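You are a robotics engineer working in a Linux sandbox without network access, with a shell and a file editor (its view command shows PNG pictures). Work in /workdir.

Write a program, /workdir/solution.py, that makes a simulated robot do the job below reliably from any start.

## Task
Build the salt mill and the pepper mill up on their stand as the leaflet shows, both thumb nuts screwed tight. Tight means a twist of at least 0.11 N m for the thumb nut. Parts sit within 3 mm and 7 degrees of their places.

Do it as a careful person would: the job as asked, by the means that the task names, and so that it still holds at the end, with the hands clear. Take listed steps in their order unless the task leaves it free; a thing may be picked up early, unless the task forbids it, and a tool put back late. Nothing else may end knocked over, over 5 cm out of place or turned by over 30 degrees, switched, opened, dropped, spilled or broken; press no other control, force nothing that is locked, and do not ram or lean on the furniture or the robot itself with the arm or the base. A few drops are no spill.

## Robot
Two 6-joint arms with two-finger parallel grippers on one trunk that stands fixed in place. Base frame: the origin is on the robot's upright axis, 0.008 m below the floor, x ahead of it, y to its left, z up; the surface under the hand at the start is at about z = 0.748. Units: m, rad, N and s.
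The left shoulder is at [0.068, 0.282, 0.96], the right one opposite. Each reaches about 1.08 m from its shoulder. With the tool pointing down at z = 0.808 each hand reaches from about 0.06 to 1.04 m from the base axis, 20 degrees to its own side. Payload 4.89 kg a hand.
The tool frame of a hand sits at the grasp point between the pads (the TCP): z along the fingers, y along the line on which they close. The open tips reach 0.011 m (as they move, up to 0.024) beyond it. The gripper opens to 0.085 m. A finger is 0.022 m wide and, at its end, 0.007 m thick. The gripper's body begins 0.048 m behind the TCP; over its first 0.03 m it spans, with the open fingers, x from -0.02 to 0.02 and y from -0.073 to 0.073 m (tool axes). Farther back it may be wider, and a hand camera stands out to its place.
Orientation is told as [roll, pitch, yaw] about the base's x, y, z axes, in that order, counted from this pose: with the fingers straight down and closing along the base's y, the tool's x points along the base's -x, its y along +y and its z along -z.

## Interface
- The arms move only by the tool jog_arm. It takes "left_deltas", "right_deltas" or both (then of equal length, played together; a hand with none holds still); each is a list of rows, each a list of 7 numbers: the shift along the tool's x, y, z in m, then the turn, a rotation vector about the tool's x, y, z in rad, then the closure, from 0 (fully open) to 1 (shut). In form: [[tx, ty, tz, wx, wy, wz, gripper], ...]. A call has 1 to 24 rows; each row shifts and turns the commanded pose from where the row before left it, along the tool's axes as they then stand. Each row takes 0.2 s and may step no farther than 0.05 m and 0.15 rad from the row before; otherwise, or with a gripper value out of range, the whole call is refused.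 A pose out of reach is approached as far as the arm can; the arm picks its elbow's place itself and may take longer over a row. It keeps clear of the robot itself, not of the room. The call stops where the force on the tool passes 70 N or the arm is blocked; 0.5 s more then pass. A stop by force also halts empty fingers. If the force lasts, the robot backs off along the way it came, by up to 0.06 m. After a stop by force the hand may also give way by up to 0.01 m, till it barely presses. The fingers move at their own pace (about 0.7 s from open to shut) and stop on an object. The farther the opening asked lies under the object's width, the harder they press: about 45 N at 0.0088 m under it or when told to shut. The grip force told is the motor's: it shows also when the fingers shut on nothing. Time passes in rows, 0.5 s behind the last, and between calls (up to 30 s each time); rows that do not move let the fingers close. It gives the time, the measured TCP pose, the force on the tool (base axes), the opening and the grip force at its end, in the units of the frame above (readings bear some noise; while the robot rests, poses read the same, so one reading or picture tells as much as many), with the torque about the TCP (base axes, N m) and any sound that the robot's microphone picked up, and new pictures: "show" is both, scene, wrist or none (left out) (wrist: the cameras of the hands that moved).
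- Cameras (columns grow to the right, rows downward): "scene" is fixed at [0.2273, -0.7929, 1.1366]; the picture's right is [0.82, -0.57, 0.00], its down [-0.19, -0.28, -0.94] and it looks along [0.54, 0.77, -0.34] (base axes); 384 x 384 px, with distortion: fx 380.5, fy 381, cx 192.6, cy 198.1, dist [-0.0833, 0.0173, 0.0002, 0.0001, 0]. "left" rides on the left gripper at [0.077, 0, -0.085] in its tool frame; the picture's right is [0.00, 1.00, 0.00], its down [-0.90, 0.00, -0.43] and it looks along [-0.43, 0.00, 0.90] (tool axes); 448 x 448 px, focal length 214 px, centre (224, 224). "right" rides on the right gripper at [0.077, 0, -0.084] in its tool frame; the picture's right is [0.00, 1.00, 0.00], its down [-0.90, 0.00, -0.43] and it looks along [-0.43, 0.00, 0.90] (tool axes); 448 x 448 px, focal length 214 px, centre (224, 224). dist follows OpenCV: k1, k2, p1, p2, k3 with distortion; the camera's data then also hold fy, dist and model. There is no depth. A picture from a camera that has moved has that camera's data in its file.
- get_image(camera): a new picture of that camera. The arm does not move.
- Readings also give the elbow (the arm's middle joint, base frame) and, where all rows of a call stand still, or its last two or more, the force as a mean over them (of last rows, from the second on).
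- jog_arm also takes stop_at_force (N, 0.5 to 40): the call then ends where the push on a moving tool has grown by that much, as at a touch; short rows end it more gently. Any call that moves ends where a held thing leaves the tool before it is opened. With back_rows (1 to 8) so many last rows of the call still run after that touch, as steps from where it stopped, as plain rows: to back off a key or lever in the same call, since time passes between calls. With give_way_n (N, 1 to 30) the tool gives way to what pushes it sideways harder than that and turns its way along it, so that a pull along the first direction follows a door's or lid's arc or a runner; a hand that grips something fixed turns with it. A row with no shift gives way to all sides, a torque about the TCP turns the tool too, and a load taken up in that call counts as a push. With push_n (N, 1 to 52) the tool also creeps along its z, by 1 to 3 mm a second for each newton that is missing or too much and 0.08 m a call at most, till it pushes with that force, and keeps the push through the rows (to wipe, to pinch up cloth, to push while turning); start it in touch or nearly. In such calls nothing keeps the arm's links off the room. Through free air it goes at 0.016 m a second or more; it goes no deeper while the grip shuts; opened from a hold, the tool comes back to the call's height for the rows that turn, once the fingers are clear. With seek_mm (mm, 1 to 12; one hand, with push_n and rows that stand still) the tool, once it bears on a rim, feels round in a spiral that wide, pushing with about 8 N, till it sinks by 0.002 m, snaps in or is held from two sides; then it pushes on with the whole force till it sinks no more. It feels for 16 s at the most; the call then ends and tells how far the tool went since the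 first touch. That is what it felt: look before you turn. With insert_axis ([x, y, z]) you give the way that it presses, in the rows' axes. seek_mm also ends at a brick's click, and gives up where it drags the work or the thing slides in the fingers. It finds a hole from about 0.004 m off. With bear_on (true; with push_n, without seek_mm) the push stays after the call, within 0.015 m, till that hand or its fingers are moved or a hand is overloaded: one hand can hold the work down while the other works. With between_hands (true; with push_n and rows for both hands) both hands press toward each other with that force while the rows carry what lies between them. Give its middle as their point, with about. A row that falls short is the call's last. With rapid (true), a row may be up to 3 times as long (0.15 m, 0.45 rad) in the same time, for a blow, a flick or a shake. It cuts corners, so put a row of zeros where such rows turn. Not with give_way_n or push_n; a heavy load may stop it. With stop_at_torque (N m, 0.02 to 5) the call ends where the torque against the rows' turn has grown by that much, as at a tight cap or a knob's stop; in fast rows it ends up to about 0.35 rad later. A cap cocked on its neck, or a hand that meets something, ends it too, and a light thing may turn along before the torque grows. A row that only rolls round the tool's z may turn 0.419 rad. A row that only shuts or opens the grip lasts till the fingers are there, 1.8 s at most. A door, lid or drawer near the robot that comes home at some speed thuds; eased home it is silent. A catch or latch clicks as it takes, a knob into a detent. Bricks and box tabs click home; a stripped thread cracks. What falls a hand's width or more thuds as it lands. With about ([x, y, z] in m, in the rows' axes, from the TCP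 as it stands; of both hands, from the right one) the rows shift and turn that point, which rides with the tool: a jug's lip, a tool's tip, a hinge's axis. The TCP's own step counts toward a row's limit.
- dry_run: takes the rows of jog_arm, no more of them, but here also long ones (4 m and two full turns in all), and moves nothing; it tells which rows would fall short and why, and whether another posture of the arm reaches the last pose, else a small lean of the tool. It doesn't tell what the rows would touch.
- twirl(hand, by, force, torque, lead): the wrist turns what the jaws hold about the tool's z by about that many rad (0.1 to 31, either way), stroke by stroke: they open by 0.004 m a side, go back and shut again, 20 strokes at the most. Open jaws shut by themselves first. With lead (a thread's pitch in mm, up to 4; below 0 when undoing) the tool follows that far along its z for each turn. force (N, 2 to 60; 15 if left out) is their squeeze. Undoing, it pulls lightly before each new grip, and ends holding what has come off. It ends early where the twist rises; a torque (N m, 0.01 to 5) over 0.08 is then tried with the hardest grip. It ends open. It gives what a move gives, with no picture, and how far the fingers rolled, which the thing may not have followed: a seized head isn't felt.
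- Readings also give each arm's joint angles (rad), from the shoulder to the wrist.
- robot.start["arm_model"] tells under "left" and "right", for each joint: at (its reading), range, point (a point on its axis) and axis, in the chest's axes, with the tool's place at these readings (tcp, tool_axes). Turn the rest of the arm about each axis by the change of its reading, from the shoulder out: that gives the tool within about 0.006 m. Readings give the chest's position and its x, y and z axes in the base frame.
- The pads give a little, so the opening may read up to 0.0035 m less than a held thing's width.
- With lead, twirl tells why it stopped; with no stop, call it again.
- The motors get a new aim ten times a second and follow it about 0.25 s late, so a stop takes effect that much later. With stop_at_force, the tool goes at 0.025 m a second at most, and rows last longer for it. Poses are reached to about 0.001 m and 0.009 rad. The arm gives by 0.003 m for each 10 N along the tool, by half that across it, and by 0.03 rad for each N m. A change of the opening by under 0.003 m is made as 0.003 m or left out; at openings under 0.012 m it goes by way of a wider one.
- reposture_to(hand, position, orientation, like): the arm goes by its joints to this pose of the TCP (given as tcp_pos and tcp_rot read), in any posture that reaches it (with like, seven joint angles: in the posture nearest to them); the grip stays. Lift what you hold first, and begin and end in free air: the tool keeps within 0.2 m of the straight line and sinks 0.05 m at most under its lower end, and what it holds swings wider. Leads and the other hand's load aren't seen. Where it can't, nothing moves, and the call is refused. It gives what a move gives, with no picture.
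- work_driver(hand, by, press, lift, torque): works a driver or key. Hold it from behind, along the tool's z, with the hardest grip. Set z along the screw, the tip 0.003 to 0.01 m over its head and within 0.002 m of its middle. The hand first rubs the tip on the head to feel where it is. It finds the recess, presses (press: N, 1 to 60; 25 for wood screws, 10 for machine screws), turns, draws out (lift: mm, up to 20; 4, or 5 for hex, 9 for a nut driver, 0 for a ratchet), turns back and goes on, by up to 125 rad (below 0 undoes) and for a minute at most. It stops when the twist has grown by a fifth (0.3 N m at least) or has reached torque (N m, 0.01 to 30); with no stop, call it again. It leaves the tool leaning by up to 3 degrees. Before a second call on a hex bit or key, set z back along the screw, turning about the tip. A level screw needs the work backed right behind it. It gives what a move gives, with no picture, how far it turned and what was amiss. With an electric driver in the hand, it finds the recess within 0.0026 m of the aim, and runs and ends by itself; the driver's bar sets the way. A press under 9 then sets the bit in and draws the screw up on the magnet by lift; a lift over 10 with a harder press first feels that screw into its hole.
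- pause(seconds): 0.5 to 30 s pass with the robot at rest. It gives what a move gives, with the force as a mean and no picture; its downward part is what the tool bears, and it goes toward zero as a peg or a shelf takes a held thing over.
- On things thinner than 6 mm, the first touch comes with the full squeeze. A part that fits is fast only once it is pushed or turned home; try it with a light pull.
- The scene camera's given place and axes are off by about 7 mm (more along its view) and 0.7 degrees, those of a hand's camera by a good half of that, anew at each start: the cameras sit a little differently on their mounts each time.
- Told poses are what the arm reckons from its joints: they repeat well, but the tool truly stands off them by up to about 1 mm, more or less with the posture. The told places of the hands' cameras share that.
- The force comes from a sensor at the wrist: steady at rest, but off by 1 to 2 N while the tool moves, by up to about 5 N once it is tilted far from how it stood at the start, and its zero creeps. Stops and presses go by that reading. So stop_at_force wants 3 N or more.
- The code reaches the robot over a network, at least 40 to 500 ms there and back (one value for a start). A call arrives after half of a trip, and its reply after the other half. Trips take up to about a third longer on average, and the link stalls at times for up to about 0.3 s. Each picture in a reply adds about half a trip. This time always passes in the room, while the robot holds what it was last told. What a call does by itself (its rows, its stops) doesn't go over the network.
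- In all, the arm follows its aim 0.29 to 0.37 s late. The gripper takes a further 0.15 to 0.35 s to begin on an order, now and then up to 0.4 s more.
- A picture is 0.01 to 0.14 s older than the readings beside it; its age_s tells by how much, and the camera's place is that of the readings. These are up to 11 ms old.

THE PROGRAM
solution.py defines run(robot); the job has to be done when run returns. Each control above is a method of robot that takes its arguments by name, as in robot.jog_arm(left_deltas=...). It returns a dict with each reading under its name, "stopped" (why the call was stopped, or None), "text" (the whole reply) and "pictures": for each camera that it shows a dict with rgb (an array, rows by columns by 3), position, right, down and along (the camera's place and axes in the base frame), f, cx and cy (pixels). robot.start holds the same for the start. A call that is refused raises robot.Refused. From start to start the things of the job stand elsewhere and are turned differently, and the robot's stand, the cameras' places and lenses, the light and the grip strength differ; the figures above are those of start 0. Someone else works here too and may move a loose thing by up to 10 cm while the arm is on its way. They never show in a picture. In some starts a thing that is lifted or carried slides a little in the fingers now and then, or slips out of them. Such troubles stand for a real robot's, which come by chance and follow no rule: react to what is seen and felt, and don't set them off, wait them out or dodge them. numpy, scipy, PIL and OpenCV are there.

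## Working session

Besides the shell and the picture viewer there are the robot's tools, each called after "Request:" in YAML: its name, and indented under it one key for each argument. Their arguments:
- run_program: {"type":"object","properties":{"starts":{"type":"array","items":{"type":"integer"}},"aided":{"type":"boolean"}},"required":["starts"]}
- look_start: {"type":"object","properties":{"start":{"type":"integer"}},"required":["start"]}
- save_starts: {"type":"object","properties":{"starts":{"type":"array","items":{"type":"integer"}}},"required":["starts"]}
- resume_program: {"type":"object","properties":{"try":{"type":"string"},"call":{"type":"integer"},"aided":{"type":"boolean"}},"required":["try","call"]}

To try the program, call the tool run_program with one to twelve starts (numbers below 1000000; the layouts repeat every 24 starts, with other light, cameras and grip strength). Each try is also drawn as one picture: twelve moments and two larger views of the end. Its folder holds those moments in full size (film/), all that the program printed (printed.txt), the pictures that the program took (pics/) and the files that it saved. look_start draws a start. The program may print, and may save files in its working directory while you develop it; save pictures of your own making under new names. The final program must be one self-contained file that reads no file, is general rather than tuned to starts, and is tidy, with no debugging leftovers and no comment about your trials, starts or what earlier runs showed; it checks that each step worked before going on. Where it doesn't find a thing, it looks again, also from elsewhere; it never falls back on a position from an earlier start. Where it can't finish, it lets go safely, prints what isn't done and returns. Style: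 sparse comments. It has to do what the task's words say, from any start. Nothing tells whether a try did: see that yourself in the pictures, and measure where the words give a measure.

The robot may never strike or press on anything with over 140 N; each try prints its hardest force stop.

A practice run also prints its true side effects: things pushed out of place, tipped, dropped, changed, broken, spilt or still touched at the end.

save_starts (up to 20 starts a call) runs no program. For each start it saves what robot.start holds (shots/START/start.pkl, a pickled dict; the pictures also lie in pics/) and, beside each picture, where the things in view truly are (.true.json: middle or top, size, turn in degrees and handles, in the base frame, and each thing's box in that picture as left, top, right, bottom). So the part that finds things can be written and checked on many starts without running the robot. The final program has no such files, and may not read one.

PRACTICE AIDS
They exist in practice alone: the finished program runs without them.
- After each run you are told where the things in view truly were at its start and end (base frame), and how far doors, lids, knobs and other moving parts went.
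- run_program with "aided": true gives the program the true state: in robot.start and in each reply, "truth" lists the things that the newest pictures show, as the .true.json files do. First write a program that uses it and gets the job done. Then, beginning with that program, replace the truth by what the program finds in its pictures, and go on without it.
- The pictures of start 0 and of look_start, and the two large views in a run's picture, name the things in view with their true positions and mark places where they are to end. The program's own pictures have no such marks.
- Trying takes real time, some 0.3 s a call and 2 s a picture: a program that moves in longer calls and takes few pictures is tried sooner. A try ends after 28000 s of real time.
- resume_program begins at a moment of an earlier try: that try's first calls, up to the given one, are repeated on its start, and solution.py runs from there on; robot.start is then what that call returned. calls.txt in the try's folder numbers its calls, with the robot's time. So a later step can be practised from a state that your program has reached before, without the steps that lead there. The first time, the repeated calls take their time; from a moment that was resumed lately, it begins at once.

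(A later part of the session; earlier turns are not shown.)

```bash
cd /workdir; cut -c1-170 $(ls -d runs/*_start22 | tail -1)/log.txt | head -170
```

```text
84   cand ring 24 [((709, -277), 0.95), ((824, 178), 0.92), ((767, 16), 0.45), ((559, -352), 0.36), ((847, -39), 0.29)]
84   cand body 24 [((813, -445), 1.01), ((984, 280), 0.91), ((663, -449), 0.27), ((678, 294), 0.22), ((990, 194), 0.21)]
84   cand head 24 [((663, -450), 0.87), ((677, 294), 0.87), ((748, 277), 0.33), ((834, 21), 0.21), ((988, 246), 0.15)]
84   cand guide 24 [((738, 274), 1.04), ((555, -354), 0.89), ((767, 16), 0.24), ((698, -35), 0.21), ((849, -37), 0.1)]
84   cand bush 24 [((863, 344), 1.02), ((543, -15), 1.01), ((757, 204), 0.21), ((695, -438), 0.11), ((857, -13), 0.05)]
84   cand shaft 24 [((889, 143), 0.99), ((767, -320), 0.78), ((838, -3), 0.39), ((801, 11), 0.32), ((879, -93), 0.24)]
84   cand nut 24 [((905, 298), 0.94), ((815, -213), 0.89), ((766, -320), 0.73), ((755, 202), 0.49), ((765, 22), 0.43)]
84   cand spring 24 [((756, 203), 0.95), ((713, -167), 0.71), ((765, -320), 0.56), ((763, 21), 0.54), ((849, -34), 0.47)]
108   examine 2 head[ 663.7 -450.5  760.5] tilt0 r0.96 b0.72 | pale  err[-0.3 -0.5 -0.5] tilt0
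112   examine 3 head[ 663.7 -450.3  760.5] tilt0 r0.98 b0.61 | pale  err[-0.3 -0.3 -0.5] tilt0
115   examine 4 head[ 663.7 -450.3  760.5] tilt0 r0.94 b0.72 | pale  err[-0.3 -0.3 -0.5] tilt0
123   examine 2 head[677.4 294.6 760.5] tilt0 r0.80 b-0.29 | dark  err[ 0.4 -0.4 -0.5] tilt0
126   examine 3 head[677.3 294.6 760.5] tilt0 r0.77 b-0.33 | dark  err[ 0.3 -0.4 -0.5] tilt0
134   examine 4 head[677.4 294.4 760.5] tilt0 r0.81 b-0.42 | dark  err[ 0.4 -0.6 -0.5] tilt0
141   examine 2 shaft[ 768.2 -320.7  825. ] tilt0 r1.05 b-0.37 | grey  err[ 0.2 -0.7 -0. ] tilt0
146   examine 2 spring[ 713.2 -168.   754.2] tilt0 r1.18 b0.08 | coil  err[0.2 0.  0.2] tilt0
146 survey [794.3 -51.1 764.3] 146.7 1.051 2 16 [136.4 -40.1 -21.2] 0.21
146 FIT shaft salt call 80
153   examine 2 shaft[890. 144. 825.] tilt0 r0.98 b0.54 | white err[ 1. -0. -0.] tilt0
157   examine 3 shaft[889.8 143.9 825. ] tilt0 r0.95 b0.59 | white err[ 0.8 -0.1 -0. ] tilt0
161   examine 4 shaft[889.6 144.  825. ] tilt0 r0.97 b0.65 | white err[ 0.6  0.  -0. ] tilt0
161   pick left lean 0.2 tilt 0.2 merit 2.11 held [ 9.8 -0.  57.7]
172   gripped w 0.0
179   hold shaft[837.5 -79.8 844.2] tilt0 r0.00 b0.00 | white err[0.5 0.2 0.2] tilt0
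183     touch 4.2 [-0.1 -0.1  0.2]
183   seated [-0.1 -0.1  0.2] [-0.1, 0.8, -0.1]
185 FIT shaft pepper call 102
190   examine 2 shaft[ 768.4 -321.   825. ] tilt0 r1.03 b-0.34 | grey  err[ 0.4 -1.  -0. ] tilt0
190   pick right lean 0 tilt 0.0 merit 2.0 held [ 0. -0. 59.]
211   gripped w 0.0
215   hold shaft[751.3 -23.4 844.3] tilt0 r0.00 b0.00 | grey  err[ 0.3 -0.4  0.3] tilt0
218     touch 4.2 [ 0.4 -0.2  0.2]
218   seated [ 0.4 -0.2  0.2] [-0.1, 0.0, -0.1]
221 FIT ring salt call 123
228   examine 2 ring[ 709.6 -277.5  765.1] tilt0 r0.90 b0.80 | white err[-0.4 -0.5  0.1] tilt0
231   examine 3 ring[ 709.8 -277.6  765.1] tilt0 r0.90 b0.83 | white err[-0.2 -0.6  0.1] tilt0
240   examine 4 ring[ 709.9 -277.6  765.1] tilt0 r0.89 b0.84 | white err[-0.1 -0.6  0.1] tilt0
240   pick right lean 0.62 tilt 0.62 merit 0.83 held [ 5.9  0.  20.7]
251   gripped w -0.2
263   hold ring[837.5 -80.1 916.3] tilt0 r0.00 b0.00 | white err[ 0.5 -0.1  0.3] tilt0
273     touch 3.9 [ 0.3 -0.6 -0.1]
273   seated [ 0.3 -0.6 -0.1] [-0.2, -0.8, 1.3]
276 FIT ring pepper call 151
282   examine 2 ring[823.6 178.4 765.1] tilt0 r0.81 b-0.09 | grey  err[-0.4 -0.6  0.1] tilt0
286   examine 3 ring[823.9 178.5 765.1] tilt0 r0.81 b-0.09 | grey  err[-0.1 -0.5  0.1] tilt0
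292   examine 4 ring[823.9 178.3 765.1] tilt0 r0.80 b-0.08 | grey  err[-0.1 -0.7  0.1] tilt0
292   pick right lean 0.62 tilt 0.62 merit 0.74 held [ 5.9  0.  20.7]
301   gripped w -0.9
305   hold ring[750.8 -22.6 917.3] tilt0 r0.00 b0.00 | grey  err[-0.2  0.4 -0.7] tilt0
316     touch 4.0 [ 0.3 -0.4 -0. ]
316   seated [ 0.3 -0.4 -0. ] [-1.2, -0.5, -0.6]
319 FIT spring salt call 172
326   examine 2 spring[ 712.8 -167.6  754.2] tilt0 r1.03 b0.31 | coil  err[-0.2  0.4  0.2] tilt0
326   pick right lean 0.45 tilt 0.45 merit 1.31 held [ 4.3  0.  19.7]
335   gripped w 0.8
339   hold spring[837.8 -79.4 917.9] tilt0 r0.00 b0.00 | coil  err[-0.2 -0.4 -0.1] tilt0
342     touch 99.8 [  0.8   0.4 106.8]
345     touch 99.8 [  1.    0.3 106.8]
355     touch 4.3 [-0.  -1.2  0.3]
355   seated [-0.  -1.2  0.3] [0.4, -0.7, 0.7]
358 FIT spring pepper call 196
365   examine 2 spring[756.3 203.5 766.1] tilt0 r1.23 b0.42 | coil  err[ 0.3 -0.5  0.1] tilt0
365   pick right lean 0.45 tilt 0.45 merit 1.31 held [ 4.3  0.  19.7]
373   gripped w 1.2
377   hold spring[750.4 -21.9 918. ] tilt0 r0.00 b0.00 | coil  err[-0.6  0.1  0. ] tilt0
388     touch 4.1 [1.2 0.  0.1]
388   seated [1.2 0.  0.1] [-1.5, -0.1, -0.9]
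391 FIT bush salt call 214
397   examine 2 bush[543.4 -16.  748.6] tilt0 r1.03 b0.10 | red b err[-0.6 -0.  -0.4] tilt0
397   pick right lean 0.4 tilt 0.4 merit 0.14 held [ 6.1  0.  23.4]
405   gripped w 0.1
415   hold bush[838.3 -79.4 911.8] tilt0 r0.00 b0.00 | red b err[-0.7 -0.4 -0.2] tilt0
424     touch 4.4 [1.1 0.7 0.4]
424   seated [1.1 0.7 0.4] [-0.3, -1.1, 0.4]
427 FIT bush pepper call 234
438   examine 2 bush[863.6 345.2 748.6] tilt0 r1.03 b-0.26 | red b err[ 0.6  0.2 -0.4] tilt0
438   pick left lean 0.4 tilt 0.4 merit 0.14 held [ 6.1 -0.  23.4]
448   gripped w -0.3
455   hold bush[751.  -23.2 913.4] tilt0 r0.00 b0.00 | red b err[ 0.  -0.2 -0.6] tilt0
464     touch 4.1 [ 1.3 -0.   0.1]
464   seated [ 1.3 -0.   0.1] [0.3, 0.0, 1.3]
467 FIT body salt call 256
473   examine 2 body[984.3 280.3 787.3] tilt0 r0.93 b0.31 | pale  err[0.3 0.3 0.3] tilt0
476   examine 3 body[984.3 280.3 787.3] tilt0 r0.90 b0.21 | pale  err[0.3 0.3 0.3] tilt0
479   examine 4 body[984.4 280.3 787.3] tilt0 r0.92 b0.19 | pale  err[0.4 0.3 0.3] tilt0
479   pick left lean 0.4 tilt 0.4 merit 1.07 held [13.7  0.  46. ]
489   gripped w -0.7
496   hold body[837.  -78.  950.9] tilt0 r0.00 b0.00 | pale  err[-0.  -0.  -0.1] tilt0
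509     touch 4.1 [ 0.4 -0.1  0.1]
509   seated [ 0.4 -0.1  0.1] [-0.2, 1.0, -0.1]
512 FIT body pepper call 283
523   examine 2 body[ 813.7 -445.6  787.3] tilt0 r0.86 b-0.63 | dark  err[-0.3 -0.6  0.3] tilt0
529   examine 3 body[ 813.9 -445.3  787.3] tilt0 r0.90 b-0.65 | dark  err[-0.1 -0.3  0.3] tilt0
533   examine 4 body[ 814.2 -445.3  787.3] tilt0 r0.93 b-0.68 | dark  err[ 0.2 -0.3  0.3] tilt0
533   pick right lean 0 tilt 0.0 merit 1.37 held [ 0.  -0.  51.8]
542   gripped w 0.1
547   hold body[751.  -23.2 951.2] tilt0 r0.00 b0.00 | dark  err[-0.  -0.2  0.2] tilt0
557     touch 4.2 [-0.2 -0.5  0.2]
557   seated [-0.2 -0.5  0.2] [0.1, -0.3, -0.4]
560 FIT guide salt call 305
567   examine 2 guide[738.3 274.3 762.5] tilt0 r0.78 b-0.43 | black err[-0.7  0.3 -0.5] tilt0
571   examine 3 guide[738.6 274.4 762.5] tilt0 r0.82 b-0.57 | black err[-0.4  0.4 -0.5] tilt0
583   examine 4 guide[738.9 274.4 762.5] tilt0 r0.83 b-0.47 | black err[-0.1  0.4 -0.5] tilt0
583   pick left lean 0.2 tilt 0.2 merit 0.34 held [ 6.2  0.  23.4]
592   gripped w -0.7
597   hold guide[838.  -79.6 914.1] tilt0 r0.00 b0.00 | black err[-0.   0.4  0.1] tilt0
603     touch 3.3 [ 0.2  0.4 -0.7]
603   seated [ 0.2  0.4 -0.7] [-0.6, 0.4, -0.1]
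606 FIT guide pepper call 329
614   examine 2 guide[ 556.9 -355.5  762.5] tilt0 r0.98 b-0.41 | black err[-0.1 -0.5 -0.5] tilt0
614   pick right lean 0 tilt 0.0 merit 0.69 held [-0.   0.  22.2]
627   gripped w -0.4
633   hold guide[751.5 -22.4 914.5] tilt0 r0.00 b0.00 | black err[ 0.5  0.6 -0.5] tilt0
640     touch 3.4 [ 0.9 -0.3 -0.6]
640   seated [ 0.9 -0.3 -0.6] [0.0, -0.2, -1.3]
643 FIT head salt call 348
650   examine 2 head[ 663.6 -450.3  760.5] tilt0 r0.98 b0.70 | pale  err[-0.4 -0.3 -0.5] tilt0
650   pick right lean 0 tilt 0.0 merit 1.83 held [0.  0.  7.1]
660   gripped w 1.5
664   hold head[838.  -79.6 924.5] tilt0 r0.00 b0.00 | pale  err[-0.   0.4 -0.5] tilt1
671     touch 4.0 [ 0.8 -0.2  0. ]
671   seated [ 0.8 -0.2  0. ] [0.0, -0.1, -0.3]
674 FIT head pepper call 365
681   examine 2 head[676.9 294.5 760.5] tilt0 r0.80 b-0.34 | dark  err[-0.1 -0.5 -0.5] tilt0
684   examine 3 head[677.  294.4 760.5] tilt0 r0.79 b-0.40 | dark  err[ 0.  -0.6 -0.5] tilt0
687   examine 4 head[677.1 294.4 760.5] tilt0 r0.79 b-0.42 | dark  err[ 0.1 -0.6 -0.5] tilt0
687   pick left lean 0 tilt 0.0 merit 1.62 held [-0.   0.   7.1]
704   gripped w 0.8
708   hold head[751.1 -22.4 924.7] tilt0 r0.00 b0.00 | dark  err[ 0.1  0.6 -0.3] tilt0
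715     touch 4.1 [ 0.9 -0.1  0.1]
715   seated [ 0.9 -0.1  0.1] [-0.7, -0.2, 0.0]
718 FIT nut salt call 388
723   examine 2 nut[ 816.7 -213.4  752.3] tilt0 r1.11 b0.60 | thumb err[ 0.7 -0.4 -0.7] tilt0
732   examine 3 nut[ 816.4 -213.5  752.3] tilt0 r1.02 b0.57 | thumb err[ 0.4 -0.5 -0.7] tilt0
732   pick right lean 0.0 tilt 0.0 merit 1.0 held [ 3.   0.  17.4]
753   gripped w -0.4
753   put_down
760     touch 2.7 [-206.1   21.3 -145.9]
763 FIT nut salt call 411
769   examine 2 nut[544.5  -1.2 752.3] tilt0 r1.08 b0.77 | thumb err[-0.5 -0.2 -0.7] tilt0
775   examine 3 nut[544.3  -1.2 752.3] tilt0 r1.05 b0.67 | thumb err[-0.7 -0.2 -0.7] tilt0
775   pick right lean 0 tilt 0.0 merit 1.27 held [ 0.   0.  18.6]
784   gripped w -0.4
789   hold nut[837.5 -79.1 916.1] tilt0 r0.00 b0.00 | thumb err[ 1.5 -0.1  6.1] tilt1
791     touch 4.9 [ 0.2  0.9 13. ]
794     touch 4.7 [ 1.  -0.4 12.8]
798     touch 4.6 [-0.7 -0.3 12.7]
802     touch 4.9 [ 0.4  1.  13. ]
807     touch 4.7 [ 0.  -1.5 12.8]
811     touch 4.6 [ 2.  -0.5 12.7]
817     touch 4.8 [-2.2 -0.6 12.9]
822     touch 4.6 [ 1.3  1.8 12.7]
826     touch 4.6 [-1.6 -1.8 12.7]
831     touch 4.6 [ 1.3 -0.7 12.7]
836     touch 4.6 [-0.2  1.4 12.7]
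842     touch 4.6 [-0.3  2.2 12.7]
848     touch 4.5 [ 0.1 -2.2 12.6]
851 PRINT salt nut: the nut did not go on
851   put_down
859     touch 9.8 [-206.7   21.4 -138.8]
861 FIT nut salt call 484
867   examine 2 nut[542.7  -1.8 752.3] tilt0 r1.03 b0.61 | thumb err[-0.3 -0.8 -0.7] tilt0
871   examine 3 nut[543.   -1.8 752.3] tilt0 r1.06 b0.62 | thumb err[-0.  -0.8 -0.7] tilt0
871   pick right lean 0 tilt 0.0 merit 1.26 held [ 0.   0.  18.6]
879   gripped w -0.0
883   hold nut[838.1 -79.2 915.8] tilt1 r0.00 b0.00 | thumb err[ 0.1 -0.2 -0.2] tilt1
887     touch 4.4 [0.1 0.5 6.2]
887   seated [0.1 0.5 6.2] [-0.2, -1.0, -0.4]
952   twirl 20.001 None [0.8368, -0.0797, 0.92]
1013   twirl 16.93 None [0.8365, -0.0793, 0.9178]
```

```bash
cd /workdir && ls && wc -l src/*.py dev/*.py && cat dev/mk.sh && cat dev/harness.py && cat dev/ed.py
```

```text
data
dev
m.png
m2.png
m3.png
mont.py
pics
rect.py
runs
shots
solution.py
src
start0
tr.py
    72 src/a_geom.py
   186 src/b_view.py
   277 src/c_room.py
   258 src/d_parts.py
    82 src/e_world.py
   179 src/f_arm.py
   130 src/g_plan.py
   329 src/h_job.py
     5 dev/a_search.py
    15 dev/a_search2.py
    35 dev/base0.py
    49 dev/cal0.py
    17 dev/closeups.py
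    42 dev/collect1.py
    33 dev/common.py
    25 dev/e1.py
     8 dev/ed.py
    27 dev/fit_fingers.py
    30 dev/fit_prof.py
    76 dev/harness.py
    11 dev/load.py
    15 dev/m1.py
    11 dev/m2.py
    16 dev/m3.py
    28 dev/mech.py
    20 dev/mini.py
    41 dev/mock.py
     3 dev/q.py
     1 dev/st22.py
    19 dev/t_cal.py
    18 dev/t_close.py
    33 dev/t_room.py
    38 dev/t_search.py
    10 dev/v3.py
  2139 total
#!/bin/bash
cat src/*.py "$@" > solution.py; python3 -c "import solution"


# ---- dev harness
import pickle,time,traceback,builtins
np.set_printoptions(suppress=True,precision=1,linewidth=200)
_LOG=[];_REC=[];_J=[None];_T=[0]
def _say(*a):
    _LOG.append(f'{_T[0]:.0f} '+' '.join(map(str,a))); open('log.txt','a').write(_LOG[-1]+'\n')
def print(*a):
    builtins.print(f'{_T[0]:.0f}',*a); _say('PRINT',*a)
def _d(p): return None if p is None else f'{p.kind}{p.middle*1e3} tilt{np.degrees(np.arccos(p.axis[2].clip(-1,1))):.0f} r{p.rating:.2f} b{p.tint[0]:.2f}'
def _pv(v):
    if not hasattr(v,'_p'): v._p=dict(png=cv2.imencode('.png',v.rgb)[1],f=v.f,cx=v.middle[0]+.5,cy=v.middle[1]+.5,position=v.told_place,right=v.told_axes[:,0],down=v.told_axes[:,1],along=v.told_axes[:,2],mount=v.mount.__dict__,tcp=v.tcp,tool=v.tool,width=v.width,truth=getattr(v,'truth',None),t=getattr(v,'t',0))
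    return v._p
def _pp(p): return None if p is None else (p.kind,p.middle.copy(),p.axis.copy(),p.scale,p.rating,p.tint,p.yaw)
def _room(r): return dict(stand=(r.stand.top.copy(),r.stand.yaw,r.scale),table=r.table,leaflet=(r.leaflet.top,r.leaflet.yaw),wall=r.wall,front=r.front,boards=[(b.top.copy(),b.yaw,b.half,b.scale) for b in r.boards],pins=[(b.top,b.yaw,b.half,b.scale) for b in r.pins],loose=[_pp(p) for p in r.loose],mills={m:[_pp(p) for p in r.mills[m]] for m in MILLS})
def _tr(p,views):
    T=[t for v in views[::-1] for t in (getattr(v,'truth',None) or []) if p.kind in t['name'].split() and (p.kind!='shaft' or 'burr' in t['name'])]
    if not T: return ''
    t=min(T,key=lambda t:norm(t['centre']-p.middle)); return f"| {t['name'][:5]} err{(p.middle-t['centre'])*1e3} tilt{t['tilt']}"
def _wrap(owner,name,after=None,before=None):
    f=globals()[name] if owner is None else getattr(owner,name)
    def g(*a,**k):
        if before: before(*a,**k)
        r=f(*a,**k)
        if after: after(r,*a,**k)
        return r
    if owner is None: globals()[name]=g
    else: setattr(owner,name,g)
_V=[]
def _pic(v,arm): v.truth=arm.robot.last.get('truth'); v.t=_T[0]; _V.append(v); del _V[:-8]
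_wrap(Arm,'picture',_pic)
def _ex(p,kind,views,spot,room,*a,**k):
    if not a: _REC.append(('examine',kind,[_pv(v) for v in views],spot.copy(),_room(room),_pp(p))); _say('  examine',len(views),_d(p),_tr(p,views))
_wrap(None,'examine',_ex)
def _cand(r,room,kind,views,tiles,count): _REC.append(('candidates',kind,[_pv(v) for v in views],tiles,_room(room))); _say('  cand',kind,len(views),[(tuple(int(x) for x in p.middle[:2]*1e3),round(float(p.rating),2)) for p in r])
_wrap(Room,'candidates',_cand)
_wrap(Job,'survey',lambda r,j:_say('survey',j.room.stand.top*1e3,round(np.degrees(j.room.stand.yaw),1),round(j.room.scale,3),len(j.room.boards),len(j.room.loose),(j.room.leaflet.top-j.room.stand.top)*1e3,round((j.room.leaflet.top-j.room.wall)@j.room.front,2)))
def _fit(j,k,m): _say('FIT',k,m,'call',j.robot.n); _REC.append(('fit',k,m,j.robot.n,_room(j.room),[a.mount.__dict__ for a in j.arms],list(j.done)))
_wrap(Job,'fit',before=_fit)
_wrap(Job,'pick',lambda r,j,p,g:_say('  gripped w',round((g.arm.width-g.width)*1e3,1)),lambda j,p,g:_say('  pick',g.arm.name,'lean',g.lean,'tilt',round(np.arccos(-g.tool[2,2].clip(-1,1)),2),'merit',round(g.merit,2),'held',g.held.middle*1e3))
_wrap(Job,'put_down',before=lambda j,a:_say('  put_down'))
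def _hold(j,a,m,*x): _V.clear(); j._h=a.held; j._g=a.gripped
def _held(r,j,a,m,*x): _REC.append(('hold',_pp(j._h),[_pv(v) for v in [j._g]+_V],m,_room(j.room))); _say('  hold',_d(a.load()),_tr(a.load(),_V[-1:]))
_wrap(Job,'check_hold',_held,_hold)
def _low(r,a,h,*x):
    if a.stopped: _say('    touch',round(r*1e3,1),'' if not a.held else (a.load().foot-min((_J[0].room.home(a.held.kind,m).foot for m in MILLS),key=lambda f:norm(level(f-a.load().foot))))*1e3)
_wrap(Arm,'lower',_low)
_wrap(Job,'insert',lambda r,j,a,m,*x:_say('  seated',(a.load().foot-j.room.home(a.held.kind,m).foot)*1e3,a.reply[a.name+'_wrist_force']))
_wrap(Job,'__init__',lambda r,j,rb:_J.__setitem__(0,j))
class _R:
    def __init__(s,r): s.r=r; s.start=r.start; s.Refused=r.Refused; s.n=0; s.t0=time.time(); s.cpu=time.process_time()
    def __getattr__(s,n):
        def f(**k):
            s.cpu=time.process_time()
            if time.time()-s.t0>_LIMIT: raise TimeoutError('wall')
            s.n+=1; r=s.last=getattr(s.r,n)(**k); _T[0]=r.get('time',_T[0])
            if n=='twirl': _say('  twirl',r.get('fingers rolled'),r['stopped'],r[k['hand']+'_tcp_pos'])
            elif r.get('stopped') and 'as was asked' not in r['stopped']: _say('  STOP',s.n,r['stopped'])
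            return r
        return f
_run=run; _LIMIT=1800
def _watch(r):
    import os,sys,threading
    while True:
        threading.Event().wait(5)
        if time.process_time()-r.cpu>150 or time.time()-r.t0>_LIMIT+400:
            for f in sys._current_frames().values(): _say('WATCHDOG',''.join(traceback.format_stack(f))[-900:])
            os._exit(1)
def run(robot):
    r=_R(robot)
    import threading; threading.Thread(target=_watch,args=(r,),daemon=True).start()
    try: _run(r)
    except Exception: print(traceback.format_exc()[-900:])
    _say('cpu',round(time.process_time()))
    pickle.dump(_REC,open('rec.pkl','wb'))
def sub(f,a,b,n=1):
    import glob
    f=glob.glob(f'/workdir/src/{f}_*.py')[0] if len(f)==1 else f
    s=open(f).read(); assert a in s,('missing',a[:60]); open(f,'w').write(s.replace(a,b) if n==0 else s.replace(a,b,n))
def span(f,a,z,b):
    import glob
    f=glob.glob(f'/workdir/src/{f}_*.py')[0] if len(f)==1 else f
    s=open(f).read(); i=s.index(a); j=s.index(z,i+1) if z else len(s); open(f,'w').write(s[:i]+b+s[j:])
```

```bash
cd /workdir && cat src/a_geom.py src/b_view.py src/c_room.py
```

```text
import cv2
import numpy as np
from scipy import ndimage
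from scipy.spatial.transform import Rotation

MM = 1e-3
UP = np.array([0., 0., 1.])
HANDS = ('left', 'right')
TOOL_DOWN = np.diag([-1., 1., -1.])


class Trouble(Exception):
    """A step that did not work out."""


class Slipped(Trouble):
    """The part is not in the fingers."""


# ---------------------------------------------------------------- geometry

def norm(v):
    return np.linalg.norm(v, axis=-1)


def unit(v):
    v = np.asarray(v, float)
    return v / np.maximum(norm(v), 1e-12)[..., None]


def dot(a, b):
    return (a * b).sum(-1)


def turn(vector):
    return Rotation.from_rotvec(vector).as_matrix()


def turn_vector(matrix):
    return Rotation.from_matrix(matrix).as_rotvec()


def swing(a, b):
    """The shortest rotation from direction a to direction b."""
    axis = np.cross(a, b)
    if norm(axis) < 1e-9:
        return np.eye(3) if a @ b > 0 else turn(across(a)[0] * np.pi)
    return turn(unit(axis) * np.arctan2(norm(axis), a @ b))


def across(axis):
    u = unit(np.cross(UP if abs(axis[2]) < .995 else [0., 1., 0.], axis))
    return u, np.cross(axis, u)


def heading(angle):
    return np.stack([np.cos(angle), np.sin(angle), np.zeros_like(angle)], -1)


def wrap(angle, period=2 * np.pi):
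    return (angle + period / 2) % period - period / 2


def level(v):
    return v * [1., 1., 0.]


def aimed(yaw, lean=0.):
    """Tool axes with the fingers leaning towards the heading yaw."""
    return turn(UP * yaw) @ turn([0., -lean, 0.]) @ TOOL_DOWN


# ---------------------------------------------------------------- gripper

FULL_OPEN = .0853
LENS = np.array([.077, 0., -.085])


def tip_reach(width):
    """How far the finger tips stand beyond the TCP at this opening."""
    return np.sqrt(.0571 ** 2 - (width / 2 - .0049) ** 2) - .0325


def gripper_blocks(width):
    """Corner points of the convex blocks that make up the gripper, in tool axes."""
    h, tip = width / 2 / MM, tip_reach(width) / MM
    bend = .59 - np.arcsin((h - 4.9) / 57.1)
    knee = (30.6 + 33 * np.cos(bend), -83 + 33 * np.sin(bend))
    inner, outer = (h + 8, tip - 44), (h + 25, tip - 50)

    def bar(*ends):
        return [(y + 6.5 * np.cos(a), z + 6.5 * np.sin(a))
                for y, z in ends for a in np.arange(8) * np.pi / 4]

    shapes = [(11, [(y, z) for y in (h, h + 7) for z in (tip - 2, tip - 38)]),
              (8, [(y, z) for y in (h + 7, h + 14) for z in (tip - 7, tip - 45)]),
              (19, bar((12.7, -77), inner)), (9, bar(inner, outer)), (14, bar(outer, knee)),
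              (15, [(0, -49), (18, -49), (32, -62), (42, -84), (0, -84)])]
    return [np.array([(x, side * y, z) for x in (-half, half) for y, z in shape]) * MM
            for half, shape in shapes for side in (-1, 1)]


# ---------------------------------------------------------------- pictures

def sample(image, uv):
    flat = np.asarray(uv, np.float32).reshape(-1, uv.shape[-2], 2)
    out = cv2.remap(image, flat, None, cv2.INTER_LINEAR, borderMode=cv2.BORDER_REPLICATE)
    return out.reshape(uv.shape[:-1] + image.shape[2:])


def blur(image, sigma):
    return cv2.GaussianBlur(image, (0, 0), sigma)


def stress_hue(change, colour):
    """Weighs a change of hue more than one of shade."""
    along = colour / (norm(colour)[..., None] + 1e-3)
    return 2.5 * change - 1.5 * dot(change, along)[..., None] * along


def slopes(image):
    """Colour gradients along columns and rows, in units of a barely clear edge."""
    floor = 3.5 + .035 * norm(image)[..., None]
    return [stress_hue(d, image) / floor for d in np.gradient(image, axis=(1, 0))]


def grain_of(dx, dy):
    """Edge direction per pixel as a doubled angle; its length nears 1 on clear edges."""
    xx, yy = dot(dx, dx), dot(dy, dy)
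    return np.stack([xx - yy, 2 * dot(dx, dy)], -1) / (xx + yy + 1)[..., None]


def tint_of(colour):
    """Log brightness, warmth (red over blue) and redness (red over green)."""
    c = np.log(colour + 6)
    return np.stack([c.mean(-1), c[..., 0] - c[..., 2], c[..., 0] - c[..., 1]], -1)


class Mount:
    """How a hand camera truly sits against its told place, in its own axes."""

    def __init__(self):
        self.shift, self.twist, self.grey = np.zeros(3), np.zeros(3), np.zeros(3)


class View:
    """A hand camera's picture with the pose of the hand that took it."""

    def __init__(self, picture, mount, tcp, tool, width):
        self.rgb, self.mount = np.asarray(picture['rgb']), mount
        self.tcp, self.tool, self.width = tcp, tool, width
        self.f, self.middle = picture['f'], np.array([picture['cx'], picture['cy']]) - .5
        self.told_place = np.array(picture['position'], float)
        self.told_axes = turn(turn_vector(np.array([picture[k] for k in ('right', 'down', 'along')]).T))
        self.image = blur(self.rgb.astype(np.float32), .6)
        self.update()

    def update(self):
        self.place = self.told_place + self.told_axes @ self.mount.shift
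        self.axes = self.told_axes @ turn(self.mount.twist)
        self.hand = self.cover([self.tcp + b @ self.tool.T for b in gripper_blocks(self.width)], 2)
        self.hidden, self.grains = self.hand, {}

    def project(self, points):
        local = (points - self.place) @ self.axes
        return self.middle + self.f * local[..., :2] / np.maximum(local[..., 2:], .005)

    def ray(self, uv):
        flat = (np.asarray(uv, float) - self.middle) / self.f
        return unit(np.concatenate([flat, np.ones_like(flat[..., :1])], -1) @ self.axes.T)

    def cover(self, blocks, margin=0):
        mask = np.zeros(self.rgb.shape[:2], np.uint8)
        for block in blocks:
            hull = cv2.convexHull(np.round(self.project(block) * 4).astype(np.int32))
            cv2.fillConvexPoly(mask, hull, 1, shift=2)
        return cv2.dilate(mask, np.ones((2 * margin + 1,) * 2, np.uint8)) > 0

    def shows(self, uv):
        size = np.array(self.rgb.shape[1::-1])
        at = np.clip(np.round(uv), 0, size - 1).astype(int)
        return ((at > 1) & (at < size - 2)).all(-1) & ~self.hidden[at[..., 1], at[..., 0]]

    def tint(self, uv):
        return tint_of(sample(self.image, uv))

    def grain(self, sigma=0):
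        if sigma not in self.grains:
            if sigma:
                self.grains[sigma] = blur(self.grain(), sigma) * np.float32(np.hypot(1, sigma / 1.5))
            else:
                self.grains[0] = grain_of(*slopes(blur(self.image, .5))) * ~self.hidden[..., None]
        return self.grains[sigma]

    def trace(self, points, tangents):
        uv = self.project(points)
        along = unit(self.project(points + tangents * 1e-4) - uv)
        return uv, np.stack([along[..., 1], -along[..., 0]], -1)

    def agreement(self, points, tangents, sigma=0):
        """How well the picture's edges run along these, and which of them are in sight."""
        uv, normal = self.trace(points, tangents)
        return dot(sample(self.grain(sigma), uv), doubled(normal)), self.shows(uv)

    def match(self, points, tangents, reach, spread=1.):
        """Nearest clear edges: pixels per metre of each point, offset in pixels, trust."""
        uv, normal = self.trace(points, tangents)
        steps = np.arange(-reach - 1.5, reach + 1.51, .5)
        line = uv[:, None] + steps[:, None] * normal[:, None]
        aside = spread * normal[:, None, ::-1] * [1, -1]
        strip = sum(sample(self.image, line + k * aside) for k in (-1.5, -.5, .5, 1.5)) / 4
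        edge = norm(stress_hue(strip[:, 2:] - strip[:, :-2], strip[:, 1:-1]))
        edge /= 3.5 + .035 * norm(strip.mean(1))[:, None]
        before, here, after = edge[:, :-2], edge[:, 1:-1], edge[:, 2:]
        merit = here * (here >= before) * (here > after) / (here + 3)
        best = np.argmax(merit * np.exp(-(steps[2:-2] / reach) ** 2), 1)
        at = np.arange(len(uv)), best
        a, b, c = before[at], here[at], after[at]
        offset = steps[2:-2][best] + np.clip(.25 * (c - a) / np.maximum(2 * b - a - c, 1e-6), -.5, .5)
        trust = (merit[at] > 0) * b * b / (b * b + 1) * self.shows(uv + offset[:, None] * normal)
        depth = np.maximum((points - self.place) @ self.axes[:, 2], .005)
        slope = np.c_[self.f * normal, -dot(normal, uv - self.middle)] @ self.axes.T
        return slope / depth[:, None], offset, trust * self.shows(uv)


def doubled(normal):
    x, y = normal[..., 0], normal[..., 1]
    return np.stack([x * x - y * y, 2 * x * y], -1)


def robust_step(rows, offsets, trust, stiffness, strain, tolerance):
    """Least squares that shrugs off outliers; each unknown is also drawn back by its strain."""
    step, prior = np.zeros(rows.shape[1]), np.square(stiffness)
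    for widen in (4, 2, 1, 1):
        weight = trust / (1 + ((offsets - rows @ step) / (widen * tolerance)) ** 2) ** 2
        weighted = rows.T * weight
        step = np.linalg.solve(weighted @ rows + np.diag(prior), weighted @ offsets - prior * strain)
    return step


def dashes(lines, spacing):
    """Points and tangents along straight lines."""
    points, tangents = [], []
    for a, b in np.array(lines, float):
        n = max(1, round(norm(b - a) / spacing))
        points += [a + (b - a) * (i + .5) / n for i in range(n)]
        tangents += [unit(b - a)] * n
    return np.array(points), np.array(tangents)


def frame_lines(x, y, half_x, half_y, z, cut):
    """A level rectangle's sides, anticlockwise, less their ends."""
    a, b = half_x - cut, half_y - cut
    sides = [(-a, -half_y, a, -half_y), (half_x, -b, half_x, b),
             (a, half_y, -a, half_y), (-half_x, b, -half_x, -b)]
    return [[(x + s[0], y + s[1], z), (x + s[2], y + s[3], z)] for s in sides]


# ---------------------------------------------------------------- stand, boards, leaflet

TABLE_GUESS = .745
PEG_OFFSET, PEG_TOP, SEAT, STAND_TOP, BOARD_TOP = (v * MM for v in (49.4, 25.2, 18., 20.2, 11.4))
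BOARD_HALF = np.array([109.5, 114.]) * MM
LEAFLET_SIZE, LEAFLET_SLANT = (.42, .297), 1.05

FINGER_EDGES = dashes([[(a[0] * MM, side * a[1] * MM, a[2] * MM) for a in line] for side in (-1, 1) for line in (
    [(-11.05, 42.85, -23), (-11.05, 42.85, 4)], [(11.35, 43.95, -23), (11.35, 43.95, 4)],
    [(-5, 42.75, 11.1), (5, 42.75, 11.1)], [(9.7, 44.3, 9.6), (9.8, 47.7, 9.7)],
    [(8.15, 55.25, -22), (8.15, 55.25, -5)], [(17.5, 21, -59), (17.5, 30, -48.6)],
    [(11.45, 8, -49.05), (11.45, 13, -49.05)], [(11.4, .7, -51), (11.4, 5.7, -49.6)])], 1.5 * MM)
STAND_RIM = dashes(np.array(frame_lines(0, 0, 95, 55.05, 0, 15)) * MM, 6 * MM)
STAND_FOOT = dashes(np.array(frame_lines(0, 0, 95, 55.05, -16, 15)) * MM, 12 * MM)
STAND_MARKS = dashes(np.vstack([frame_lines(x, *rest) for x in (-49.4, 49.4) for rest in (
    (-41.7, 24.9, 7.8, .9, 2), (0, 3.87, 3.87, 4.8, 1.3))]) * MM, 3.4 * MM)


class Slab:
    """A box that stands on the table, given by the middle of its top."""

    def __init__(self, top, yaw, half, scale=1.):
        self.top, self.yaw, self.half, self.scale = np.array(top, float), yaw, np.array(half), scale

    def to_base(self, points):
        return self.top + self.scale * np.asarray(points) @ turn(UP * self.yaw).T

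    def distance(self, points):
        beyond = (points - self.top) @ turn(UP * self.yaw)
        beyond[..., :2] = np.abs(beyond[..., :2]) - self.half * self.scale
        return norm(np.maximum(beyond, 0)) + np.minimum(beyond.max(-1), 0)

    def placed(self, edges, eye=None, facing=0):
        """Edges in the base frame; with facing, only sides turned to (1) or from (-1) the eye."""
        points, tangents = self.to_base(edges[0]), edges[1] @ turn(UP * self.yaw).T
        if not facing:
            return points, tangents
        keep = facing * dot(np.cross(tangents, UP), unit(eye - points)) > .03
        return points[keep], tangents[keep]

    def edges(self, eye, fine):
        return self.placed(dashes(frame_lines(0, 0, *self.half, -MM, .01), .008), eye, -1)

    def settle(self, views, reaches):
        for reach in reaches:
            found = []
            for view in views:
                points, tangents = self.edges(view.place, reach < 5)
                slope, offset, trust = view.match(points, tangents, reach)
                found.append(np.c_[slope[:, :2], dot(slope, np.cross(UP, points - self.top)), offset, trust])
            found = np.vstack(found)
            step = robust_step(found[:, :3], found[:, 3], found[:, 4], [100, 100, 10], 0, reach / 3)
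            self.top[:2] += step[:2]
            self.yaw += step[2]

    def agreement(self, views):
        fit, seen = np.hstack([v.agreement(*self.edges(v.place, True)) for v in views])
        return (fit * seen).sum() / max(seen.sum(), 25)


class Stand(Slab):
    def __init__(self, top, yaw, scale):
        super().__init__(top, yaw, (.095, .055), scale)

    def edges(self, eye, fine):
        sets = [self.placed(STAND_RIM, eye, -1), self.placed(STAND_FOOT, eye, 1)]
        return tuple(map(np.vstack, zip(*sets + [self.placed(STAND_MARKS)] * fine)))

    def seat(self, mill):
        return self.to_base([PEG_OFFSET * (-1 if mill == 'salt' else 1), 0, SEAT - STAND_TOP])


class Leaflet(Slab):
    """The leaning leaflet and the room behind it, given by the middle of its foot."""

    def __init__(self, foot, yaw):
        super().__init__(foot, yaw, (LEAFLET_SIZE[0] / 2, 0))
        self.rise = np.array([0, np.cos(LEAFLET_SLANT), np.sin(LEAFLET_SLANT)])

    def edges(self, eye, fine):
        end, side = np.array([self.half[0], 0, 0]), self.rise * LEAFLET_SIZE[1]
        return self.placed(dashes([(-end, end), (end, end + side), (-end, side - end)], .008))

    def distance(self, points):
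        local = (points - self.top) @ turn(UP * self.yaw)
        beside = np.abs(local[..., 0]) - self.half[0]
        before = np.maximum(local @ [0, -self.rise[2], self.rise[1]],
                            local[..., 2] - self.rise[2] * LEAFLET_SIZE[1])
        return np.maximum(beside, before) - .004


class Plan:
    """The pictures laid over each other on a level plane; columns run along x, rows along y."""

    def __init__(self, views, height, step):
        self.origin, self.step = np.array([.3, -.8, height]), step
        self.size = round(1.05 / step), round(1.7 / step)
        self.views = views

    def layers(self):
        for view in self.views:
            lens = np.array([[view.f, 0, view.middle[0]], [0, view.f, view.middle[1]], [0, 0, 1]])
            warp = lens @ view.axes.T @ np.c_[np.eye(3)[:, :2] * self.step, self.origin - view.place]
            flags = cv2.INTER_LINEAR | cv2.WARP_INVERSE_MAP
            seen = cv2.warpPerspective(np.float32(~view.hidden), warp, self.size, flags=flags) > .99
            away = self.points() - view.place
            seen &= (away @ view.axes[:, 2] > .02) & (norm(away) < -2 * away[..., 2])
            yield view, cv2.warpPerspective(view.image, warp, self.size, flags=flags), seen

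    def points(self):
        rows, columns = np.mgrid[:self.size[1], :self.size[0]]
        return self.origin + self.step * np.stack([columns, rows, 0 * rows], -1)

    def greyness(self):
        """Near 0 on wood, near 1 on colourless things."""
        total, count = 0, 1e-3
        for view, image, seen in self.layers():
            if seen.any():
                warmth = tint_of(image)[..., 1]
                wood = np.percentile(warmth[seen], 70)
                grey = min(np.median(tint_of(view.image[view.hand])[:, 1]), wood - .3)
                total, count = total + seen * np.clip((wood - warmth) / (wood - grey), 0, 1), count + seen
        return np.float32(total / count)

    def grain(self):
        total, count = 0, .5
        for _, image, seen in self.layers():
            seen = ndimage.binary_erosion(seen)[..., None]
            total, count = total + seen * np.array(slopes(image)), count + seen
        return np.float32(grain_of(*(total / count)))

    def stencil(self, yaw, radius):
        """Coordinates of a filter's cells along and across the heading yaw."""
        n = round(radius / self.step)
        y, x = np.mgrid[-n:n + 1, -n:n + 1] * self.step
        return x * np.cos(yaw) + y * np.sin(yaw), y * np.cos(yaw) - x * np.sin(yaw)

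    def peaks(self, response, yaws, count=1, apart=.2):
        """The places and yaws where response(yaw) is highest."""
        stack = np.array([response(yaw) for yaw in yaws])
        best, points, found = stack.max(0), self.points(), []
        for _ in range(count):
            at = np.unravel_index(best.argmax(), best.shape)
            found.append((best[at], points[at], yaws[stack[(slice(None), *at)].argmax()]))
            best[norm(points - points[at]) < apart] = -1
        return found


def filtered(image, *masks):
    """The mean under the first mask less the mean of the means under the others."""
    kernel = masks[0] / masks[0].sum() - sum(m / m.sum() for m in masks[1:]) / max(len(masks) - 1, 1)
    return cv2.filter2D(image, -1, np.float32(kernel), borderType=cv2.BORDER_CONSTANT)


def spot_stand(views, height, scale):
    plan = Plan(views, height, .004)
    grey = plan.greyness()

    def response(yaw):
        u, v = plan.stencil(yaw, .15)
        beyond = np.maximum(abs(u) - .095 * scale, abs(v) - .055 * scale)
        return filtered(grey, beyond < 0, (beyond > 0) & (beyond < .02))

    score, top, yaw = plan.peaks(response, np.arange(0, np.pi, .06))[0]
    if score < .5:
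        return None
    stand = Stand(top, yaw, scale)
    label = np.array([(x, y, 0) for x in np.linspace(-.07, -.03, 6) for y in (-.047, -.042, -.037)])
    votes = 0
    for view in views:
        uv = view.project(stand.to_base(np.array([label, -label])))
        if view.shows(uv).all():
            votes += view.tint(uv)[..., 0].mean(1) @ [1, -1]
    stand.yaw += np.pi * (votes < 0)
    return stand if votes else None


def spot_boards(views, table, scale):
    plan = Plan(views, table + BOARD_TOP * scale, .003)
    grain, half = blur(plan.grain(), .7), BOARD_HALF * scale

    def response(yaw):
        u, v = np.abs(plan.stencil(yaw, .19))
        along = np.float32(grain @ [np.cos(2 * yaw), np.sin(2 * yaw)])
        return filtered(along, (abs(u - half[0]) < .002) & (v < half[1]),
                        (abs(v - half[1]) < .002) & (u < half[0])) / 2

    boards = [Slab(top, yaw, BOARD_HALF, scale)
              for score, top, yaw in plan.peaks(response, np.arange(0, np.pi, .025), 2) if score > .2]
    for board in boards:
        board.settle(views, (3, 2, 2))
    return boards


def spot_backdrop(views, table, stand):
    """The leaflet, and the wall behind it as a point and an outward normal."""
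    plan = Plan(views, table, .004)
    grey, half = plan.greyness(), LEAFLET_SIZE[0] / 2
    yaws = np.arange(-.7, .7, .025) - np.pi / 2

    def foot(yaw):
        u, v = plan.stencil(yaw, .27)
        row = (v > 0) & (v < .024)
        return near * filtered(grey, row & (abs(u) < half), row & (abs(abs(u) - half - .02) < .02),
                               (v < 0) & (v > -.016) & (abs(u) < half))

    near = norm(plan.points() - stand.top) < .38
    leaflets = [Leaflet(middle, yaw) for _, middle, yaw in plan.peaks(foot, yaws, 4, .025)]
    for leaflet in leaflets:
        leaflet.settle(views, (8, 5, 3, 3))
    leaflet = max(leaflets, key=lambda leaflet: leaflet.agreement(views))
    if leaflet.agreement(views) < .3:
        raise Trouble('the leaflet was not found')
    middle, yaw = leaflet.top, leaflet.yaw
    points = plan.points()[::2, ::2] - middle
    aside = np.abs(np.abs(points @ heading(yaw)) - .45) < .15
    best = 0, middle + .2 * heading(yaw + np.pi / 2), heading(yaw - np.pi / 2)
    for normal in heading(yaws - np.pi / 2):
        band = np.clip(-points[aside] @ normal / .01, 0, 40).astype(int)
        mean = np.bincount(band, grey[::2, ::2][aside], 41) / np.maximum(np.bincount(band, minlength=41), 1)
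        rise = mean[10:40] - mean[8:38]
        if rise.max() > best[0]:
            best = rise.max(), middle - normal * .01 * (9 + rise.argmax()), normal
    return leaflet, best[1:]


def align_to_fingers(views):
    """Finds roughly where a camera sits from how it sees its own open fingers."""
    view, mount = views[0], views[0].mount
    points, tangents = view.tcp + FINGER_EDGES[0] @ view.tool.T, FINGER_EDGES[1] @ view.tool.T
    wanted = doubled(view.trace(points, tangents)[1])
    grain = grain_of(*slopes(np.mean([v.image for v in views], 0)))
    shift = np.zeros(3)
    for step, span, sigma in ((1.2 * MM, 14, 2.5), (.4 * MM, 5, 1)):
        shifts = shift + step * np.mgrid[(slice(-span, span + 1),) * 3].reshape(3, -1).T
        seen = sample(blur(grain, sigma), view.project(points - (shifts @ view.axes.T)[:, None]))
        shift = shifts[dot(seen, wanted).sum(1).argmax()]
    mount.shift = mount.shift + shift
    for view in views:
        view.update()


def calibrate(views, stand, reaches):
    """Fits the stand's pose and size and the cameras' mounts to pictures taken with open fingers."""
    mounts = list(dict.fromkeys(v.mount for v in views))
    stiffness = np.r_[[1] * 5, ([100] * 3 + [100] * 3 + [1400] * 3) * len(mounts)]
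    drift = np.zeros((len(mounts), 3))
    for reach in reaches:
        found = []
        for view in views:
            k = mounts.index(view.mount)
            points, tangents = stand.edges(view.place, reach < 5)
            fingers = view.tcp + FINGER_EDGES[0] @ view.tool.T, FINGER_EDGES[1] @ view.tool.T
            on_stand = view.match(points - drift[k], tangents, reach)
            view.hidden = np.zeros_like(view.hand)
            for at, (slope, offset, trust), fixed in ((points, on_stand, 1), (fingers[0], view.match(*fingers, 3), 0)):
                rows = np.zeros((len(at), len(stiffness)))
                arm = at - stand.top
                rows[:, :5] = fixed * np.c_[slope, dot(slope, np.cross(UP, arm)), dot(slope, arm)]
                rows[:, 5 + 9 * k:14 + 9 * k] = np.c_[
                    -slope @ view.axes, np.cross(slope, at - view.place) @ view.axes, -fixed * slope]
                found.append(np.c_[rows, offset, trust * (1 if fixed else .3)])
        found = np.vstack(found)
        strain = np.r_[np.zeros(5), np.ravel([[m.shift, m.twist, d] for m, d in zip(mounts, drift)])]
        step = robust_step(found[:, :-2], found[:, -2], found[:, -1], stiffness, strain, reach / 3)
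        stand.top, stand.yaw, stand.scale = stand.top + step[:3], stand.yaw + step[3], stand.scale * (1 + step[4])
        for mount, moved, change in zip(mounts, drift, step[5:].reshape(-1, 3, 3)):
            mount.shift, mount.twist = mount.shift + change[0], mount.twist + change[1]
            moved += change[2]
        for view in views:
            view.update()
    slate = stand.to_base([(x, y, 0) for x in (-.015, 0, .015) for y in (-.03, 0, .03)])
    for mount in mounts:
        seen = [v.tint(v.project(slate))[v.shows(v.project(slate))] for v in views if v.mount is mount]
        mount.grey = np.median(np.vstack(seen), 0)
```

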